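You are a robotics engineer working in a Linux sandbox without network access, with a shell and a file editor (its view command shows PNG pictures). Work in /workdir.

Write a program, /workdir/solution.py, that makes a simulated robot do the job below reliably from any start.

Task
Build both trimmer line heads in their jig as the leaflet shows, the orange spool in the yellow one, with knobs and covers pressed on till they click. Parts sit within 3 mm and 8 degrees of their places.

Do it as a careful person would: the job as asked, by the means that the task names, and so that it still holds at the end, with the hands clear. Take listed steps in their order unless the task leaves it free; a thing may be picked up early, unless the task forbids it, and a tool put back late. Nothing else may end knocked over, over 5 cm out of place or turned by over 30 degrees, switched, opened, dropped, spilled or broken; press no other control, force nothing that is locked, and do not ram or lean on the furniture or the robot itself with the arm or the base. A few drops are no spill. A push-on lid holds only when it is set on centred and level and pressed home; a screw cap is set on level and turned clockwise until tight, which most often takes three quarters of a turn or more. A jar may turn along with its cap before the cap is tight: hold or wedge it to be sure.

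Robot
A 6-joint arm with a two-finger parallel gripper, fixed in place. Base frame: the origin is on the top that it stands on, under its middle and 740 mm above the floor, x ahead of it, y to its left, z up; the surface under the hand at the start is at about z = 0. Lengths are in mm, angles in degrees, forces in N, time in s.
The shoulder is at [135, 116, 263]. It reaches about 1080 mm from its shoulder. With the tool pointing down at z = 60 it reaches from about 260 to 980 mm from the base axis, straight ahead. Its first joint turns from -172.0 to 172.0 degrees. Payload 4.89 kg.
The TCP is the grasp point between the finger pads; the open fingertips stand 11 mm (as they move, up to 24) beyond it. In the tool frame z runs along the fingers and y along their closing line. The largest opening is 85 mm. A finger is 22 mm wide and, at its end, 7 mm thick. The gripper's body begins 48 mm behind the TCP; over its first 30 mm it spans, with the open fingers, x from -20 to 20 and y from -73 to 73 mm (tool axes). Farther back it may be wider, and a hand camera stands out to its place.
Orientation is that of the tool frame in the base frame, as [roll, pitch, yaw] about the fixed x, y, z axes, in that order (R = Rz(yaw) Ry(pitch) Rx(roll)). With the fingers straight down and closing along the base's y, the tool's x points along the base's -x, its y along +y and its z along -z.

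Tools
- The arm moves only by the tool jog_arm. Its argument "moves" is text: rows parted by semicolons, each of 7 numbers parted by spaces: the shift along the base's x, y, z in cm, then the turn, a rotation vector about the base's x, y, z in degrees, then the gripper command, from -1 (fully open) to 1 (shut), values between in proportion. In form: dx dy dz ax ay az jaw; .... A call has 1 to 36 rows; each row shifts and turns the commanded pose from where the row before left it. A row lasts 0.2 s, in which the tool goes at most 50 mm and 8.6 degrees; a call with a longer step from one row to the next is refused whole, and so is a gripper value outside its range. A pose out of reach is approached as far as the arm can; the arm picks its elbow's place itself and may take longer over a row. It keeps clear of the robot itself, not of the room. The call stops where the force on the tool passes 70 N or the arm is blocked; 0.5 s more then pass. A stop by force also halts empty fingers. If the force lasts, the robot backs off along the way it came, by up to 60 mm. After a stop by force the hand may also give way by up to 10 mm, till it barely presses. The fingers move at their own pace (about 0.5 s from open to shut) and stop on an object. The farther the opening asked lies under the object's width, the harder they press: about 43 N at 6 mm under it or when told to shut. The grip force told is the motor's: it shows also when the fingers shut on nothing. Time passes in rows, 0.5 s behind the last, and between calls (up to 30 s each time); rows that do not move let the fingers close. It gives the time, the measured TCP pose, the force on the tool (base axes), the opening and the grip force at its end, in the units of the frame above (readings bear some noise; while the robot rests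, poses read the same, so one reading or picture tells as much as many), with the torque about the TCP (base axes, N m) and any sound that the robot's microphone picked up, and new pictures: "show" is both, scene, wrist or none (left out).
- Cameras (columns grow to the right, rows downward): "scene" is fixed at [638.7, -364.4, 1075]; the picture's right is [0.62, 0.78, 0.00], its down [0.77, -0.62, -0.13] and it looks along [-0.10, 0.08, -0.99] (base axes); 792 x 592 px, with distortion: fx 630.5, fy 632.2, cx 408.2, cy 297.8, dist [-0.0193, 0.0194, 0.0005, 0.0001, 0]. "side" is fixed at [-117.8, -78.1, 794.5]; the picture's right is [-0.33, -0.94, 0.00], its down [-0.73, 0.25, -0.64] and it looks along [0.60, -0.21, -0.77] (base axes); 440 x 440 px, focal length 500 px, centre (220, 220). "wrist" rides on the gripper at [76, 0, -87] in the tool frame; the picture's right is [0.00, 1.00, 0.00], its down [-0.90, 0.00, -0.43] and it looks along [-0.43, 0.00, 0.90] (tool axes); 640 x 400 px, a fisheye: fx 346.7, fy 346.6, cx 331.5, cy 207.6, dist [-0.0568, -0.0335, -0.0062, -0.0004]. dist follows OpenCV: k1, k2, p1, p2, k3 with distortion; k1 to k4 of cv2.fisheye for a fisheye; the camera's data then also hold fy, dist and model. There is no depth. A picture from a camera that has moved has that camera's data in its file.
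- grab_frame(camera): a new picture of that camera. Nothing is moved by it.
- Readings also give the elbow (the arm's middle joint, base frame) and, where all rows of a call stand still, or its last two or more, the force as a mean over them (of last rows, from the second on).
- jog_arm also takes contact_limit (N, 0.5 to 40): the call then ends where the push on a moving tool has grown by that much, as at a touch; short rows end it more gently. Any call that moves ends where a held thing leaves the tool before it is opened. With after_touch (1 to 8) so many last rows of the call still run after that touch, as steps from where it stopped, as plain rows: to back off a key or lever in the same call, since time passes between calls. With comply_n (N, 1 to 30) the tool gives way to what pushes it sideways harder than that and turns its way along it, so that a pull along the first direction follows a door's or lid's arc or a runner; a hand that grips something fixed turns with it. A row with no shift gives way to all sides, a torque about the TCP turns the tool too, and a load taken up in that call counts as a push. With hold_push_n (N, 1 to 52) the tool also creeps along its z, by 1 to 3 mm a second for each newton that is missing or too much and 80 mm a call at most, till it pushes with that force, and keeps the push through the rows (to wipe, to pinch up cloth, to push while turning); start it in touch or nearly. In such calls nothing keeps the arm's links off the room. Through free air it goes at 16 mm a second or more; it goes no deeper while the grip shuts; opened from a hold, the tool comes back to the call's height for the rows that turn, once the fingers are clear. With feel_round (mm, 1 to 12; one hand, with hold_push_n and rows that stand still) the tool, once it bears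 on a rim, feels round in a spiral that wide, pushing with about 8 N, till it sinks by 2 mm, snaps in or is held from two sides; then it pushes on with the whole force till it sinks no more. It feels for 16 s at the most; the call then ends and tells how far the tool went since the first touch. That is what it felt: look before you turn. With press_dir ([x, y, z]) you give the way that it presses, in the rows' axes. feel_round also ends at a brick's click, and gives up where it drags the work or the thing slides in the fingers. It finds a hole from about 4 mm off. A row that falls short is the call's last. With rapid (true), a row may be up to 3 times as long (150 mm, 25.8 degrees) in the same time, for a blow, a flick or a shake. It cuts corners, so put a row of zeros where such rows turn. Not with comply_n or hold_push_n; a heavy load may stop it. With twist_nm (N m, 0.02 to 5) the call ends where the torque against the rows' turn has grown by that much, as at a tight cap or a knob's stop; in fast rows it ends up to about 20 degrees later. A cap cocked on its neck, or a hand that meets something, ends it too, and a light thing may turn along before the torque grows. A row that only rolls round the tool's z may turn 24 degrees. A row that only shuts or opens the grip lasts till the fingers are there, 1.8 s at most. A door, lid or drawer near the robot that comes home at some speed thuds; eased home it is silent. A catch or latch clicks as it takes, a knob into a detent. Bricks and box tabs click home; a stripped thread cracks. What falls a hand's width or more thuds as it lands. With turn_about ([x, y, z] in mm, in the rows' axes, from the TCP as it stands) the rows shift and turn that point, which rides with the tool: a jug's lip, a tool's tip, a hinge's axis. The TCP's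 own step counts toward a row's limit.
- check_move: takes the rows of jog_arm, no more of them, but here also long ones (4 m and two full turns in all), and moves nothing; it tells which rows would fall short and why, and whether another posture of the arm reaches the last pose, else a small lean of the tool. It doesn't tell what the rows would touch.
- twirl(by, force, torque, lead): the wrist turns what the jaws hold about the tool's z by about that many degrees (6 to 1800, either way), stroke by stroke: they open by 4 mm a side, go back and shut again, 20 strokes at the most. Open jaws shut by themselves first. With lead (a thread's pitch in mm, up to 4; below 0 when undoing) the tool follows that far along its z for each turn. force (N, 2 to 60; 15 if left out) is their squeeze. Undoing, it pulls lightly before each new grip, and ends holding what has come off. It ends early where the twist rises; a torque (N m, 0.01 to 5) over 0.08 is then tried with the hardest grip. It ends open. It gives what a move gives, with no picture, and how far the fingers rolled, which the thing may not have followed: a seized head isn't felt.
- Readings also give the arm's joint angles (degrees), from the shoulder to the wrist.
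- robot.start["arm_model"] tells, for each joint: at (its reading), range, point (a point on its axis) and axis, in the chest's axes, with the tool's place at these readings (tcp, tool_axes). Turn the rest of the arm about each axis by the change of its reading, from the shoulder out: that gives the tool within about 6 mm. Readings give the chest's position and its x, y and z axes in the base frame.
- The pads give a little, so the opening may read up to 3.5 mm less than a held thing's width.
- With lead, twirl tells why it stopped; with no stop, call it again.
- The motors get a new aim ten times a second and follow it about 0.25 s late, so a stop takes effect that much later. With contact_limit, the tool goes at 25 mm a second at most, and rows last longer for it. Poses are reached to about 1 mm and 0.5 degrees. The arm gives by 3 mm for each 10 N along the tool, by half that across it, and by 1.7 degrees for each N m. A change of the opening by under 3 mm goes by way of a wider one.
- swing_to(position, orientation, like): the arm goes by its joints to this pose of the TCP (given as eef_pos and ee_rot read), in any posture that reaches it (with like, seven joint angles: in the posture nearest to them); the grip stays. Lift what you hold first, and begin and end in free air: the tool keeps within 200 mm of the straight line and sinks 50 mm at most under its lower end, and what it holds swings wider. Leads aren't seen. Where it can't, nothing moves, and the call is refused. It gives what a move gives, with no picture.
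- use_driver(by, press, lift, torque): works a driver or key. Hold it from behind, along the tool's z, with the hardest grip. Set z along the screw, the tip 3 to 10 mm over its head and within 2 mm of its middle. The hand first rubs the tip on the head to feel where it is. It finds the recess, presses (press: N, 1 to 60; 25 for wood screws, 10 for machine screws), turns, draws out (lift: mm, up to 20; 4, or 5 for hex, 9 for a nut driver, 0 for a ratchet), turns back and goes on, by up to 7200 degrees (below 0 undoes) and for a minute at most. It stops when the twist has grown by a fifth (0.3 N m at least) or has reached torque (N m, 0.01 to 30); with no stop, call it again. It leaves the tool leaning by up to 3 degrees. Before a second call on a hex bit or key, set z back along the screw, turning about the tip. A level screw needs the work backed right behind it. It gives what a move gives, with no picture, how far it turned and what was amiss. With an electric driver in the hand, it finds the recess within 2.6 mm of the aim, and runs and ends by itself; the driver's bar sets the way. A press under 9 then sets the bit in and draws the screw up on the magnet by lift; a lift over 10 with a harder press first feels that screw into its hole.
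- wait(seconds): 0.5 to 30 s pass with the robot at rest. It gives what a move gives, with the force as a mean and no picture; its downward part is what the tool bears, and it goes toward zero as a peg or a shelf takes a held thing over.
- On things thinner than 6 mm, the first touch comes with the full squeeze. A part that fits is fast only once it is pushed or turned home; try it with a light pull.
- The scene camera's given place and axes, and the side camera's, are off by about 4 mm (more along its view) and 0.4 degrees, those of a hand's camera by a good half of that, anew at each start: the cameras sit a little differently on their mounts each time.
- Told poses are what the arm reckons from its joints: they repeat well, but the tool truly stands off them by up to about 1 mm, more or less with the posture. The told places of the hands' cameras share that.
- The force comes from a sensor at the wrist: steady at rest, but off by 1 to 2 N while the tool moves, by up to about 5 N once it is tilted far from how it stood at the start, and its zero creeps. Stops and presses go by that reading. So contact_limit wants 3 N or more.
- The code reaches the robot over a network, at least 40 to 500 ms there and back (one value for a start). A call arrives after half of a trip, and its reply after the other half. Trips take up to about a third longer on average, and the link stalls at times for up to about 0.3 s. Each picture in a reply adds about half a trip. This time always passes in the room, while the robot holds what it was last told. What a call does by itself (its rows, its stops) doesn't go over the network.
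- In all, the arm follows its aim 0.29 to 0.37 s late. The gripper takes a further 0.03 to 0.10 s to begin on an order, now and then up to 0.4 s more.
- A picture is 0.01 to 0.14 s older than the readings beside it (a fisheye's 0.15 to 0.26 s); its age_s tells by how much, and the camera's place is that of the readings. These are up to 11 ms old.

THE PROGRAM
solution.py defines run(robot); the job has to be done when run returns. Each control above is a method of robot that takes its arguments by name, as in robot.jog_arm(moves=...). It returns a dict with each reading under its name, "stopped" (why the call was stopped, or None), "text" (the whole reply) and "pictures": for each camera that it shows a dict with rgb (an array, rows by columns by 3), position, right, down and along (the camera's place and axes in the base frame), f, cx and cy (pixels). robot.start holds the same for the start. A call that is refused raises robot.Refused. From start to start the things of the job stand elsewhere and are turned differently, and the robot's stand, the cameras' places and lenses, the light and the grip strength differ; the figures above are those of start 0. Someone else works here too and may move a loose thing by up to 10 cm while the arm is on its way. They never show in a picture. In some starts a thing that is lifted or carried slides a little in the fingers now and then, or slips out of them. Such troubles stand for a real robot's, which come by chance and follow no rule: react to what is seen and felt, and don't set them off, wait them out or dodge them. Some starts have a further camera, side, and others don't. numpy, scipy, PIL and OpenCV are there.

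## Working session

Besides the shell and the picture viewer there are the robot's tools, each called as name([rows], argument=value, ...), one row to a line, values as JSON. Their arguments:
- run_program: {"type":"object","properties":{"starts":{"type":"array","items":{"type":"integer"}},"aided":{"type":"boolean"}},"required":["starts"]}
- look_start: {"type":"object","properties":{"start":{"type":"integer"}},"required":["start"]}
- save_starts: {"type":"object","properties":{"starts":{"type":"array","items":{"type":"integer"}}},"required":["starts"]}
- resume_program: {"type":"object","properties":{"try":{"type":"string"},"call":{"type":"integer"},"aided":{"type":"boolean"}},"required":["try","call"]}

Start 0 reads:
clock: 0.0
eef_pos: [502.1, -124.6, 292.8]
ee_rot: [180.0, 0.0, -179.9]
force: [0.0, 0.0, 0.0]
ft_torque: [0.0, 0.0, 0.0]
opening: 85.1
grasp_force: 0.1
joint angles: [-32.8, -2.9, 0.0, 115.8, 112.9, 90.0, -32.8]
elbow: [46.0, 17.1, 687.0]
chest position: [0.0, 0.1, 263.0]
chest axes: [[1.0, 0.0004, 0.0], [-0.0004, 1.0, 0.0], [0.0, 0.0, 1.0]]
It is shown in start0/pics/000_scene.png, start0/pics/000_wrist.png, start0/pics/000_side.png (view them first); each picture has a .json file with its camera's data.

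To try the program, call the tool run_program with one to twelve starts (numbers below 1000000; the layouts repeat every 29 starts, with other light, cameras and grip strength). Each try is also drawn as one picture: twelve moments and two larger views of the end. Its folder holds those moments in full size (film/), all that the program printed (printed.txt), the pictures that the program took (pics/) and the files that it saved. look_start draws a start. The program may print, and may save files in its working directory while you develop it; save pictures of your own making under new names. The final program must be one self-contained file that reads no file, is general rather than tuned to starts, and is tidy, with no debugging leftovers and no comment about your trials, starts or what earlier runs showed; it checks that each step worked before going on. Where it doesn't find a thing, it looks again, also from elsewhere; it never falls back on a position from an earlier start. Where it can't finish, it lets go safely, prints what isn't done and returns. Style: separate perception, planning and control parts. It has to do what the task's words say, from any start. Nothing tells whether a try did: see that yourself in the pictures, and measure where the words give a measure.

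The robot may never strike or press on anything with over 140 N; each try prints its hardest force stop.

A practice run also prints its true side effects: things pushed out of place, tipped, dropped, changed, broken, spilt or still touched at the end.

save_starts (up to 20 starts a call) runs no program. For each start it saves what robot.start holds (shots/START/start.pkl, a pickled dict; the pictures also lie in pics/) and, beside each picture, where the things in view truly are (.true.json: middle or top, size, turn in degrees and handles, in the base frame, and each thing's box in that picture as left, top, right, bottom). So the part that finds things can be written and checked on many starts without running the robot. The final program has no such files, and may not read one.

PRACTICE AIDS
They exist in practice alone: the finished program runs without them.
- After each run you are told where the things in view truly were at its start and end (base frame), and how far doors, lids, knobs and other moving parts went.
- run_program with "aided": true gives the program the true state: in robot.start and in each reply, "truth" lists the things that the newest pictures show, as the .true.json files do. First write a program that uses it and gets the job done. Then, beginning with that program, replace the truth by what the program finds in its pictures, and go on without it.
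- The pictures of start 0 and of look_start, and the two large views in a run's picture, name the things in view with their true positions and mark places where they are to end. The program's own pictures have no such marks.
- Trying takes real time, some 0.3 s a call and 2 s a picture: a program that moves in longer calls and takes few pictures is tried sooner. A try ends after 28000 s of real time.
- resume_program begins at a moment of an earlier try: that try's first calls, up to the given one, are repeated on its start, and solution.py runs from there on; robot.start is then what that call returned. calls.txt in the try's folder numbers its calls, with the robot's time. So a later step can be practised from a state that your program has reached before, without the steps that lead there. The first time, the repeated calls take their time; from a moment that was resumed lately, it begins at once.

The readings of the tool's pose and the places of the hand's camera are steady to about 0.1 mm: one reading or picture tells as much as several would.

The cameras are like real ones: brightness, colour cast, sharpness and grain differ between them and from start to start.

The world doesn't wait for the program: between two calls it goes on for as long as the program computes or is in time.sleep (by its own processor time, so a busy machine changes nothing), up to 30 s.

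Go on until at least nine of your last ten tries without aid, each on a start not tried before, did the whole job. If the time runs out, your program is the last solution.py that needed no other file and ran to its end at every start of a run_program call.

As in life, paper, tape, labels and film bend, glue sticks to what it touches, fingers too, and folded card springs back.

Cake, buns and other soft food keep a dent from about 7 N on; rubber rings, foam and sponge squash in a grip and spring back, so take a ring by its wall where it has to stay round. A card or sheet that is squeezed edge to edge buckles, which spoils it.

```bash
cd /workdir; ls -laR . | head -50; for f in start0/pics/*.json; do echo $f; cat $f; echo; done; nproc; free -g; python3 -c "import cv2, numpy, scipy; print(cv2.__version__, numpy.__version__, scipy.__version__)"
```

```text
.:
total 16
drwxr-xr-x  4 agent agent 4096 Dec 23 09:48 .
drwxr-xr-x 22 root  root  4096 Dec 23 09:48 ..
drwxr-xr-x  2 agent agent 4096 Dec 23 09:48 pics
drwxr-xr-x  3 agent agent 4096 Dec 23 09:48 start0

./pics:
total 8
drwxr-xr-x 2 agent agent 4096 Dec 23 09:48 .
drwxr-xr-x 4 agent agent 4096 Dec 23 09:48 ..

./start0:
total 12
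drwxr-xr-x 3 agent agent 4096 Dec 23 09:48 .
drwxr-xr-x 4 agent agent 4096 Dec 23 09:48 ..
drwxr-xr-x 2 agent agent 4096 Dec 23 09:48 pics

./start0/pics:
total 1296
drwxr-xr-x 2 agent agent   4096 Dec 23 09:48 .
drwxr-xr-x 3 agent agent   4096 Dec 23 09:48 ..
-rw-r--r-- 1 agent agent    273 Jan  1  1970 000_scene.json
-rw-r--r-- 1 agent agent 603028 Jan  1  1970 000_scene.png
-rw-r--r-- 1 agent agent    197 Jan  1  1970 000_side.json
-rw-r--r-- 1 agent agent 281315 Jan  1  1970 000_side.png
-rw-r--r-- 1 agent agent    270 Jan  1  1970 000_wrist.json
-rw-r--r-- 1 agent agent 417424 Jan  1  1970 000_wrist.png
start0/pics/000_scene.json
{"position": [638.7, -364.4, 1075.0], "right": [0.6238, 0.7816, 0.0], "down": [0.7745, -0.6182, -0.1339], "along": [-0.1046, 0.0835, -0.991], "f": 630.5, "cx": 408.2, "cy": 297.8, "fy": 632.2, "dist": [-0.0193, 0.0194, 0.0005, 0.0001, 0], "model": "radial", "age_s": 0.032}
start0/pics/000_side.json
{"position": [-117.8, -78.1, 794.5], "right": [-0.3298, -0.9441, 0.0], "down": [-0.7282, 0.2544, -0.6364], "along": [0.6008, -0.2099, -0.7714], "f": 499.8, "cx": 220.0, "cy": 220.0, "age_s": 0.053}
start0/pics/000_wrist.json
{"position": [426.2, -125.8, 379.2], "right": [-0.0024, 1.0, -0.0], "down": [0.9024, 0.0023, 0.4309], "along": [0.4309, 0.0011, -0.9024], "f": 346.7, "cx": 331.5, "cy": 207.6, "fy": 346.6, "dist": [-0.0568, -0.0335, -0.0062, -0.0004], "model": "fisheye", "age_s": 0.225}
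2
               total        used        free      shared  buff/cache   available
Mem:               3           0           3           0           0           3
Swap:              0           0           0
4.12.0 2.3.5 1.16.1
```

View /workdir/start0/pics/000_scene.png

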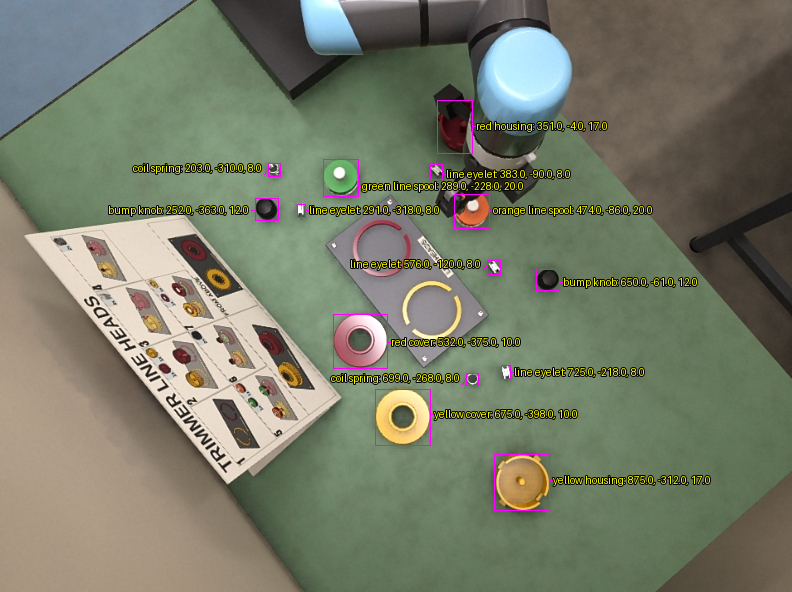

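View /workdir/start0/pics/000_wrist.png

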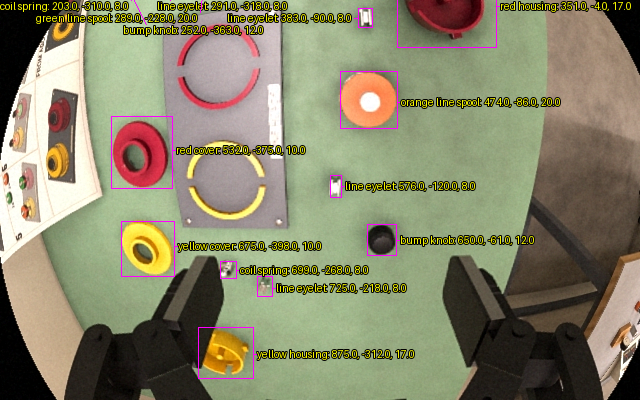

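View /workdir/start0/pics/000_side.png

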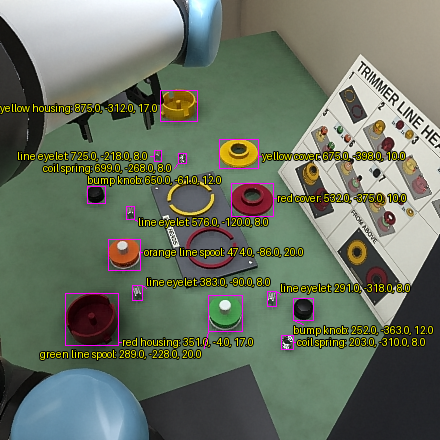

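save_starts(starts=[0,1,2,3,4,5,6,7,8,9,10,11,12,13,14,15,16,17,18,19])

```text
shots/0: start.pkl, pics/000_scene.true.json, pics/000_wrist.true.json, pics/000_side.true.json
shots/1: start.pkl, pics/000_scene.true.json, pics/000_wrist.true.json, pics/000_side.true.json
shots/2: start.pkl, pics/000_scene.true.json, pics/000_wrist.true.json, pics/000_side.true.json
shots/3: start.pkl, pics/000_scene.true.json, pics/000_wrist.true.json, pics/000_side.true.json
shots/4: start.pkl, pics/000_scene.true.json, pics/000_wrist.true.json, pics/000_side.true.json
shots/5: start.pkl, pics/000_scene.true.json, pics/000_wrist.true.json, pics/000_side.true.json
shots/6: start.pkl, pics/000_scene.true.json, pics/000_wrist.true.json, pics/000_side.true.json
shots/7: start.pkl, pics/000_scene.true.json, pics/000_wrist.true.json, pics/000_side.true.json
shots/8: start.pkl, pics/000_scene.true.json, pics/000_wrist.true.json, pics/000_side.true.json
shots/9: start.pkl, pics/000_scene.true.json, pics/000_wrist.true.json, pics/000_side.true.json
shots/10: start.pkl, pics/000_scene.true.json, pics/000_wrist.true.json, pics/000_side.true.json
shots/11: start.pkl, pics/000_scene.true.json, pics/000_wrist.true.json, pics/000_side.true.json
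shots/12: start.pkl, pics/000_scene.true.json, pics/000_wrist.true.json, pics/000_side.true.json
shots/13: start.pkl, pics/000_scene.true.json, pics/000_wrist.true.json, pics/000_side.true.json
shots/14: start.pkl, pics/000_scene.true.json, pics/000_wrist.true.json, pics/000_side.true.json
shots/15: start.pkl, pics/000_scene.true.json, pics/000_wrist.true.json, pics/000_side.true.json
shots/16: start.pkl, pics/000_scene.true.json, pics/000_wrist.true.json, pics/000_side.true.json
shots/17: start.pkl, pics/000_scene.true.json, pics/000_wrist.true.json, pics/000_side.true.json
shots/18: start.pkl, pics/000_scene.true.json, pics/000_wrist.true.json, pics/000_side.true.json
shots/19: start.pkl, pics/000_scene.true.json, pics/000_wrist.true.json, pics/000_side.true.json
```

```bash
cd /workdir; ls -R shots | head -30; ls pics | head -20
```

```text
shots:
0
1
10
11
12
13
14
15
16
17
18
19
2
3
4
5
6
7
8
9

shots/0:
pics
start.pkl

shots/0/pics:
000_scene.json
000_scene.png
000_scene.true.json
```

save_starts(starts=[20,21,22,23,24,25,26,27,28,29,30,31,32,33,34,35,36,37,38,39])

```text
shots/20: start.pkl, pics/000_scene.true.json, pics/000_wrist.true.json, pics/000_side.true.json
shots/21: start.pkl, pics/000_scene.true.json, pics/000_wrist.true.json, pics/000_side.true.json
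shots/22: start.pkl, pics/000_scene.true.json, pics/000_wrist.true.json, pics/000_side.true.json
shots/23: start.pkl, pics/000_scene.true.json, pics/000_wrist.true.json, pics/000_side.true.json
shots/24: start.pkl, pics/000_scene.true.json, pics/000_wrist.true.json, pics/000_side.true.json
shots/25: start.pkl, pics/000_scene.true.json, pics/000_wrist.true.json, pics/000_side.true.json
shots/26: start.pkl, pics/000_scene.true.json, pics/000_wrist.true.json, pics/000_side.true.json
shots/27: start.pkl, pics/000_scene.true.json, pics/000_wrist.true.json, pics/000_side.true.json
shots/28: start.pkl, pics/000_scene.true.json, pics/000_wrist.true.json, pics/000_side.true.json
shots/29: start.pkl, pics/000_scene.true.json, pics/000_wrist.true.json, pics/000_side.true.json
shots/30: start.pkl, pics/000_scene.true.json, pics/000_wrist.true.json, pics/000_side.true.json
shots/31: start.pkl, pics/000_scene.true.json, pics/000_wrist.true.json, pics/000_side.true.json
shots/32: start.pkl, pics/000_scene.true.json, pics/000_wrist.true.json, pics/000_side.true.json
shots/33: start.pkl, pics/000_scene.true.json, pics/000_wrist.true.json, pics/000_side.true.json
shots/34: start.pkl, pics/000_scene.true.json, pics/000_wrist.true.json, pics/000_side.true.json
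shots/35: start.pkl, pics/000_scene.true.json, pics/000_wrist.true.json, pics/000_side.true.json
shots/36: start.pkl, pics/000_scene.true.json, pics/000_wrist.true.json, pics/000_side.true.json
shots/37: start.pkl, pics/000_scene.true.json, pics/000_wrist.true.json, pics/000_side.true.json
shots/38: start.pkl, pics/000_scene.true.json, pics/000_wrist.true.json, pics/000_side.true.json
shots/39: start.pkl, pics/000_scene.true.json, pics/000_wrist.true.json, pics/000_side.true.json
```

```bash
cd /workdir; cat shots/0/pics/000_scene.true.json; echo; python3 -c "
import pickle
d=pickle.load(open('shots/0/start.pkl','rb'))
for k,v in d.items():
    if k=='pictures':
        for c,p in v.items(): print(c,{a:(b if a!='rgb' else b.shape) for a,b in p.items()})
    else: print(k,':',v)
"
```

```text
{"time_s": 0.0, "things": [{"name": "line eyelet", "centre": [576.0, -120.0, 8.0], "size": [11.0, 20.0, 16.0], "yaw": 86.0, "tilt": 0, "foot_top_z": [0.0, 17.0], "box": [487, 260, 500, 274]}, {"name": "line eyelet", "centre": [725.0, -218.0, 8.0], "size": [11.0, 20.0, 16.0], "yaw": -117.0, "tilt": 0, "foot_top_z": [0.0, 17.0], "box": [501, 365, 510, 379]}, {"name": "yellow housing", "centre": [875.0, -312.0, 17.0], "size": [84.0, 98.0, 34.0], "yaw": -168.0, "tilt": 0, "foot_top_z": [0.0, 34.0], "box": [494, 454, 549, 510]}, {"name": "coil spring", "centre": [699.0, -268.0, 8.0], "size": [19.0, 18.0, 16.0], "yaw": 117.0, "tilt": 0, "foot_top_z": [0.0, 16.0], "box": [466, 373, 478, 385]}, {"name": "orange line spool", "centre": [474.0, -86.0, 20.0], "size": [59.0, 59.0, 40.0], "yaw": -105.0, "tilt": 0, "foot_top_z": [0.0, 40.0], "box": [454, 194, 489, 228]}, {"name": "line eyelet", "centre": [383.0, -90.0, 8.0], "size": [11.0, 20.0, 16.0], "yaw": 94.0, "tilt": 0, "foot_top_z": [0.0,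 17.0], "box": [430, 164, 442, 179]}, {"name": "line eyelet", "centre": [291.0, -318.0, 8.0], "size": [11.0, 20.0, 16.0], "yaw": 54.0, "tilt": 0, "foot_top_z": [0.0, 17.0], "box": [297, 204, 305, 217]}, {"name": "red housing", "centre": [351.0, -4.0, 17.0], "size": [84.0, 98.0, 34.0], "yaw": -67.0, "tilt": 0, "foot_top_z": [0.0, 34.0], "box": [437, 100, 472, 153]}, {"name": "coil spring", "centre": [203.0, -310.0, 8.0], "size": [19.0, 18.0, 16.0], "yaw": -123.0, "tilt": 0, "foot_top_z": [0.0, 16.0], "box": [268, 163, 280, 176]}, {"name": "green line spool", "centre": [289.0, -228.0, 20.0], "size": [59.0, 59.0, 40.0], "yaw": 178.0, "tilt": 0, "foot_top_z": [0.0, 40.0], "box": [323, 159, 358, 196]}, {"name": "bump knob", "centre": [650.0, -61.0, 12.0], "size": [35.0, 35.0, 24.0], "yaw": -64.0, "tilt": 0, "foot_top_z": [0.0, 24.0], "box": [536, 269, 559, 290]}, {"name": "yellow cover", "centre": [675.0, -398.0, 10.0], "size": [91.0, 91.0, 19.0], "yaw": -80.0, "tilt": 0, "foot_top_z": [0.0, 19.0], "box": [375, 389, 430, 445]}, {"name": "bump knob", "centre": [252.0, -363.0, 12.0], "size": [35.0, 35.0, 24.0], "yaw": -90.0, "tilt": 0, "foot_top_z": [0.0, 24.0], "box": [255, 198, 278, 220]}, {"name": "red cover", "centre": [532.0, -375.0, 10.0], "size": [91.0, 91.0, 19.0], "yaw": -50.0, "tilt": 0, "foot_top_z": [0.0, 19.0], "box": [333, 314, 387, 368]}]}
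stopped : None
text : clock: 0.0
eef_pos: [502.1, -124.6, 292.8]
ee_rot: [180.0, 0.0, -179.9]
force: [0.0, 0.0, 0.0]
ft_torque: [0.0, 0.0, 0.0]
opening: 85.1
grasp_force: 0.1
joint angles: [-32.8, -2.9, 0.0, 115.8, 112.9, 90.0, -32.8]
elbow: [46.0, 17.1, 687.0]
chest position: [0.0, 0.1, 263.0]
chest axes: [[1.0, 0.0004, 0.0], [-0.0004, 1.0, 0.0], [0.0, 0.0, 1.0]]
clock : 0.0
eef_pos : [502.1, -124.6, 292.8]
ee_rot : [180.0, 0.0, -179.9]
force : [0.0, 0.0, 0.0]
ft_torque : [0.0, 0.0, 0.0]
opening : 85.1
grasp_force : 0.1
joint angles : [-32.8, -2.9, 0.0, 115.8, 112.9, 90.0, -32.8]
elbow : [46.0, 17.1, 687.0]
chest position : [0.0, 0.1, 263.0]
chest axes : [[1.0, 0.0004, 0.0], [-0.0004, 1.0, 0.0], [0.0, 0.0, 1.0]]
scene {'position': array([ 638.7, -364.4, 1075. ]), 'right': array([0.6238, 0.7816, 0.    ]), 'down': array([ 0.7745, -0.6182, -0.1339]), 'along': array([-0.1046,  0.0835, -0.991 ]), 'f': 630.5, 'cx': 408.2, 'cy': 297.8, 'fy': 632.2, 'dist': array([-0.0193,  0.0194,  0.0005,  0.0001,  0.    ]), 'model': 'radial', 'age_s': 0.032, 'rgb': (592, 792, 3)}
wrist {'position': array([ 426.2, -125.8,  379.2]), 'right': array([-0.0024,  1.    , -0.    ]), 'down': array([0.9024, 0.0023, 0.4309]), 'along': array([ 0.4309,  0.0011, -0.9024]), 'f': 346.7, 'cx': 331.5, 'cy': 207.6, 'fy': 346.6, 'dist': array([-0.0568, -0.0335, -0.0062, -0.0004]), 'model': 'fisheye', 'age_s': 0.225, 'rgb': (400, 640, 3)}
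side {'position': array([-117.8,  -78.1,  794.5]), 'right': array([-0.3298, -0.9441,  0.    ]), 'down': array([-0.7282,  0.2544, -0.6364]), 'along': array([ 0.6008, -0.2099, -0.7714]), 'f': 499.8, 'cx': 220.0, 'cy': 220.0, 'age_s': 0.053, 'rgb': (440, 440, 3)}
arm_model : {'at': [-32.75, -2.89, 0.0, 115.81, 112.89, 89.98, -32.81], 'range': [[-170.0, 170.0], [-95.0, 112.0], [0.0, 0.0], [2.0, 164.0], [-66.0, 273.0], [-170.0, 170.0], [-175.0, 175.0]], 'point': [[60.0, 0.0, 0.0], [134.7, 116.1, 0.0], [134.7, 116.1, 0.0], [45.8, 17.5, 424.5], [349.4, -177.9, 271.8], [418.1, -71.0, 271.8], [502.2, -125.1, 171.7]], 'axis': [[0.0, 0.0, 1.0], [0.541, 0.841, 0.0], [0.0, 0.0, 0.0], [0.541, 0.841, 0.0], [-0.541, -0.841, 0.0], [-0.841, 0.541, 0.0006], [-0.0004, 0.0006, -1.0]], 'slides': [False, False, False, False, False, False, False], 'tcp': [502.2, -125.0, 29.7], 'tool_axes': [[-1.0, -0.0011, 0.0004], [-0.0011, 1.0, 0.0006], [-0.0004, 0.0006, -1.0]]}
```

View /workdir/shots/0/pics/000_scene.png

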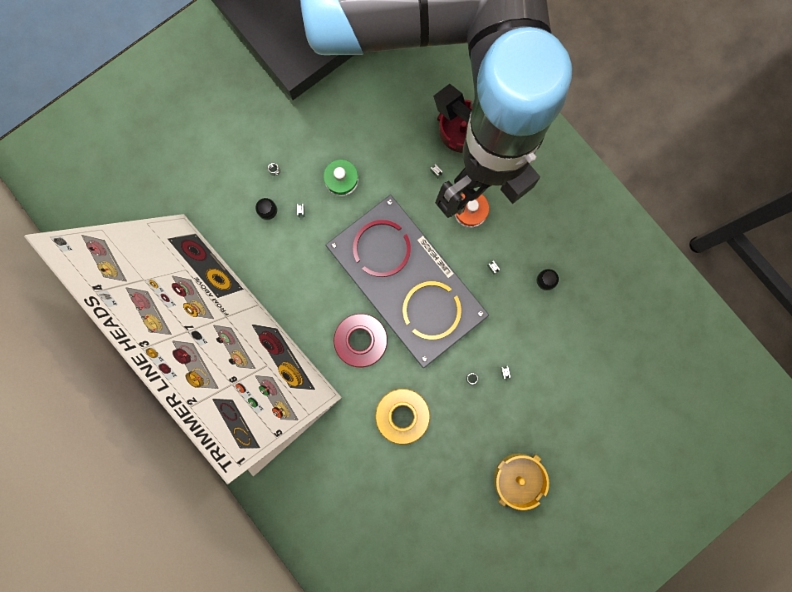

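```bash
cd /workdir; mkdir -p v; python3 -c "
import cv2, numpy as np
for g in range(0,30,6):
    ims=[cv2.resize(cv2.imread(f'shots/{i}/pics/000_scene.png'),(660,493),interpolation=cv2.INTER_AREA) for i in range(g,g+6)]
    for i,im in enumerate(ims): cv2.putText(im,str(g+i),(10,30),0,1,(255,255,255),2)
    cv2.imwrite(f'v/m{g}.png',np.vstack([np.hstack(ims[:3]),np.hstack(ims[3:])]))
import pickle,json
for i in range(40):
    d=pickle.load(open(f'shots/{i}/start.pkl','rb'))
    p=d['pictures']
    print(i,d['eef_pos'],d['ee_rot'],d['chest position'],[(c,p[c]['rgb'].shape[:2],p[c].get('model'),p[c]['f']) for c in p],p['scene']['position'])
"
```

```text
0 [502.1, -124.6, 292.8] [180.0, 0.0, -179.9] [0.0, 0.1, 263.0] [('scene', (592, 792), 'radial', 630.5), ('wrist', (400, 640), 'fisheye', 346.7), ('side', (440, 440), None, 499.8)] [ 638.7 -364.4 1075. ]
1 [515.6, -180.3, 327.2] [180.0, 0.0, 180.0] [-0.1, 0.1, 262.9] [('scene', (592, 792), 'radial', 751.5), ('wrist', (400, 640), 'fisheye', 346.7), ('side', (440, 440), None, 469.8)] [ 568.8 -343.9 1087.4]
2 [592.7, 42.8, 239.9] [180.0, 0.0, 180.0] [0.1, -0.1, 263.1] [('scene', (592, 792), 'radial', 657.9), ('wrist', (400, 640), 'fisheye', 346.7), ('side', (440, 440), None, 480.8)] [ 595.9  -92.6 1072.4]
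3 [617.7, -129.6, 325.4] [180.0, 0.0, -180.0] [-0.2, -0.0, 263.0] [('scene', (592, 792), 'radial', 650.6), ('wrist', (400, 640), 'fisheye', 346.7), ('side', (440, 440), None, 458.5)] [ 425.9 -547.6 1052.6]
4 [388.6, -298.8, 239.4] [-180.0, 0.0, 180.0] [0.0, 0.0, 263.2] [('scene', (592, 792), 'radial', 699.1), ('wrist', (400, 640), 'fisheye', 346.7), ('side', (440, 440), None, 468.5)] [-111.8 -522.6 1047.3]
5 [503.1, -364.7, 335.8] [180.0, 0.0, 180.0] [0.1, 0.0, 263.0] [('scene', (592, 792), 'radial', 672.2), ('wrist', (400, 640), 'fisheye', 346.7), ('side', (440, 440), None, 438.6)] [ 465.8    3.5 1105.6]
6 [551.0, -274.8, 321.9] [-179.9, 0.0, -179.8] [-0.2, 0.0, 263.0] [('scene', (592, 792), 'radial', 651.0), ('wrist', (400, 640), 'fisheye', 346.7), ('side', (440, 440), None, 451.2)] [1254.5  -36.4  666.8]
7 [24.8, -559.9, 347.5] [-180.0, 0.0, 180.0] [0.0, -0.1, 263.1] [('scene', (592, 792), 'radial', 689.4), ('wrist', (400, 640), 'fisheye', 346.7), ('side', (440, 440), None, 437.9)] [ 334.4 -512.8 1035.9]
8 [621.7, -104.8, 322.3] [180.0, 0.0, -180.0] [-0.0, -0.0, 263.2] [('scene', (592, 792), 'radial', 632.5), ('wrist', (400, 640), 'fisheye', 346.7), ('side', (440, 440), None, 457.5)] [1267.8   39.8  785.7]
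9 [-93.5, -770.3, 302.4] [180.0, 0.0, 180.0] [0.1, -0.2, 263.0] [('scene', (592, 792), 'radial', 786.2), ('wrist', (400, 640), 'fisheye', 346.7), ('side', (440, 440), None, 573.0)] [ -47.6 -468.2 1113.5]
10 [524.7, -262.9, 246.4] [-180.0, 0.0, 180.0] [0.1, -0.1, 263.1] [('scene', (592, 792), 'radial', 700.5), ('wrist', (400, 640), 'fisheye', 346.7), ('side', (440, 440), None, 604.4)] [  584.2 -1046.5   645. ]
11 [291.7, -502.5, 301.8] [180.0, 0.0, 180.0] [0.0, 0.0, 263.1] [('scene', (592, 792), 'radial', 664.5), ('wrist', (400, 640), 'fisheye', 346.7), ('side', (440, 440), None, 448.7)] [ 622.1 -453.6 1036.2]
12 [-40.5, -535.5, 338.5] [-179.9, 0.0, -180.0] [-0.1, -0.0, 263.0] [('scene', (592, 792), 'radial', 786.2), ('wrist', (400, 640), 'fisheye', 346.7), ('side', (440, 440), None, 449.6)] [  12.3 -454.  1074.8]
13 [535.6, -147.5, 339.2] [-180.0, 0.0, 180.0] [0.0, -0.1, 263.1] [('scene', (592, 792), 'radial', 702.0), ('wrist', (400, 640), 'fisheye', 346.7), ('side', (440, 440), None, 464.3)] [ 550.6 -419.1 1058. ]
14 [438.0, -345.7, 294.8] [-179.9, 0.1, -179.8] [-0.3, 0.1, 263.0] [('scene', (592, 792), 'radial', 631.6), ('wrist', (400, 640), 'fisheye', 346.7), ('side', (440, 440), None, 583.0)] [ 505.4   65.5 1010.3]
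15 [456.6, -145.6, 329.2] [180.0, 0.0, -179.9] [-0.1, -0.0, 263.0] [('scene', (592, 792), 'radial', 655.4), ('wrist', (400, 640), 'fisheye', 346.7), ('side', (440, 440), None, 570.9)] [ 782.2   68.3 1008.6]
16 [252.9, -413.7, 275.4] [180.0, 0.0, 180.0] [-0.1, 0.1, 263.1] [('scene', (592, 792), 'radial', 696.8), ('wrist', (400, 640), 'fisheye', 346.7), ('side', (440, 440), None, 604.4)] [ 403.8  -67.8 1034.1]
17 [512.2, -260.5, 312.5] [180.0, 0.0, -180.0] [0.0, 0.1, 263.0] [('scene', (592, 792), 'radial', 786.2), ('wrist', (400, 640), 'fisheye', 346.7), ('side', (440, 440), None, 446.3)] [-130.6   44.7  778.4]
18 [38.7, -615.2, 260.9] [180.0, 0.0, 179.9] [0.1, 0.1, 263.0] [('scene', (592, 792), 'radial', 696.0), ('wrist', (400, 640), 'fisheye', 346.7), ('side', (440, 440), None, 418.6)] [ 323.6 -371.2 1140.3]
19 [513.5, -325.1, 242.5] [180.0, 0.0, -179.9] [0.1, -0.1, 263.1] [('scene', (592, 792), 'radial', 780.2), ('wrist', (400, 640), 'fisheye', 346.7), ('side', (440, 440), None, 505.8)] [ 804.   -76.1 1004.8]
20 [138.7, -497.8, 304.5] [180.0, 0.0, 180.0] [0.1, -0.0, 263.0] [('scene', (592, 792), 'radial', 667.1), ('wrist', (400, 640), 'fisheye', 346.7), ('side', (440, 440), None, 441.6)] [1061.2  290.4  767.8]
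21 [172.8, -477.3, 247.2] [180.0, 0.0, -180.0] [0.1, -0.1, 263.0] [('scene', (592, 792), 'radial', 621.5), ('wrist', (400, 640), 'fisheye', 346.7), ('side', (440, 440), None, 490.7)] [ 629.8  -28.3 1080. ]
22 [469.5, -280.8, 289.1] [-180.0, 0.0, -180.0] [-0.1, 0.0, 263.0] [('scene', (592, 792), 'radial', 737.1), ('wrist', (400, 640), 'fisheye', 346.7), ('side', (440, 440), None, 572.2)] [ 750.   -39.3 1162.3]
23 [421.7, 121.5, 257.7] [180.0, 0.0, 180.0] [0.1, -0.0, 263.1] [('scene', (592, 792), 'radial', 694.0), ('wrist', (400, 640), 'fisheye', 346.7), ('side', (440, 440), None, 604.4)] [1187.   363.8  678.8]
24 [377.0, -426.6, 321.1] [-179.9, 0.0, -179.9] [-0.2, -0.2, 262.9] [('scene', (592, 792), 'radial', 747.3), ('wrist', (400, 640), 'fisheye', 346.7), ('side', (440, 440), None, 526.3)] [ 499.7   29.5 1084.3]
25 [501.0, -268.3, 277.2] [179.9, 0.0, -180.0] [0.1, 0.1, 263.0] [('scene', (592, 792), 'radial', 540.4), ('wrist', (400, 640), 'fisheye', 346.7), ('side', (440, 440), None, 604.4)] [   98.4 -1047.2   773.1]
26 [372.9, -316.2, 269.7] [-180.0, 0.0, -180.0] [-0.1, 0.0, 262.9] [('scene', (592, 792), 'radial', 705.5), ('wrist', (400, 640), 'fisheye', 346.7), ('side', (440, 440), None, 381.6)] [1151.8  137.5  841.9]
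27 [266.7, -407.2, 322.3] [179.9, -0.1, -179.9] [-0.1, -0.1, 263.0] [('scene', (592, 792), 'radial', 560.6), ('wrist', (400, 640), 'fisheye', 346.7), ('side', (440, 440), None, 414.2)] [ 550.2  -78.6 1138.6]
28 [624.4, -1.1, 281.8] [-180.0, 0.1, 180.0] [-0.0, -0.1, 262.9] [('scene', (592, 792), 'radial', 756.2), ('wrist', (400, 640), 'fisheye', 346.7), ('side', (440, 440), None, 481.4)] [ 424.1  -88.6 1009.6]
29 [247.1, -378.6, 265.5] [180.0, 0.0, -180.0] [0.2, -0.1, 263.2] [('scene', (592, 792), 'radial', 672.0), ('wrist', (400, 640), 'fisheye', 346.7), ('side', (440, 440), None, 444.5)] [ 426.8 -186.8 1089.6]
30 [149.5, -522.8, 340.0] [-180.0, 0.0, 180.0] [-0.1, -0.0, 262.9] [('scene', (592, 792), 'radial', 642.0), ('wrist', (400, 640), 'fisheye', 346.7), ('side', (440, 440), None, 604.4)] [ 546.3 -159.9 1077.9]
31 [590.0, 71.9, 264.9] [179.8, -0.1, -179.8] [-0.0, 0.1, 262.9] [('scene', (592, 792), 'radial', 665.0), ('wrist', (400, 640), 'fisheye', 346.7), ('side', (440, 440), None, 449.6)] [ 543.8 -103.7 1070.4]
32 [442.6, -386.8, 297.5] [-180.0, 0.0, -179.9] [0.1, 0.1, 263.0] [('scene', (592, 792), 'radial', 645.1), ('wrist', (400, 640), 'fisheye', 346.7), ('side', (440, 440), None, 410.7)] [ 471.9   25.4 1094.1]
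33 [-228.1, -741.7, 218.8] [-179.9, -0.2, 179.9] [-0.2, 0.1, 263.1] [('scene', (592, 792), 'radial', 695.5), ('wrist', (400, 640), 'fisheye', 346.7), ('side', (440, 440), None, 500.9)] [-180.8 -625.2 1071.1]
34 [282.4, -557.9, 344.2] [-180.0, 0.0, -179.9] [-0.1, -0.1, 263.0] [('scene', (592, 792), 'radial', 662.8), ('wrist', (400, 640), 'fisheye', 346.7), ('side', (440, 440), None, 426.4)] [ 479.   167.  1063.1]
35 [421.9, -275.6, 345.0] [-180.0, 0.0, 180.0] [0.2, 0.0, 262.9] [('scene', (592, 792), 'radial', 667.5), ('wrist', (400, 640), 'fisheye', 346.7), ('side', (440, 440), None, 604.4)] [1013.6  415.2  667.7]
36 [117.4, -536.6, 328.3] [-180.0, 0.0, 180.0] [-0.2, -0.1, 263.2] [('scene', (592, 792), 'radial', 678.3), ('wrist', (400, 640), 'fisheye', 346.7), ('side', (440, 440), None, 456.8)] [ 420.3 -858.9  993.9]
37 [234.5, -378.5, 260.6] [-180.0, 0.0, 179.9] [-0.1, -0.1, 263.0] [('scene', (592, 792), 'radial', 644.6), ('wrist', (400, 640), 'fisheye', 346.7), ('side', (440, 440), None, 604.4)] [ 779.4   13.4 1100.5]
38 [145.6, -516.0, 308.1] [-180.0, 0.0, 179.9] [0.0, -0.1, 263.0] [('scene', (592, 792), 'radial', 727.2), ('wrist', (400, 640), 'fisheye', 346.7), ('side', (440, 440), None, 604.4)] [ -350.6 -1042.6   654. ]
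39 [413.3, -192.6, 315.2] [-179.9, -0.1, -179.9] [-0.0, 0.0, 262.9] [('scene', (592, 792), 'radial', 691.3), ('wrist', (400, 640), 'fisheye', 346.7), ('side', (440, 440), None, 604.4)] [  710.1 -1026.6   628.3]
```

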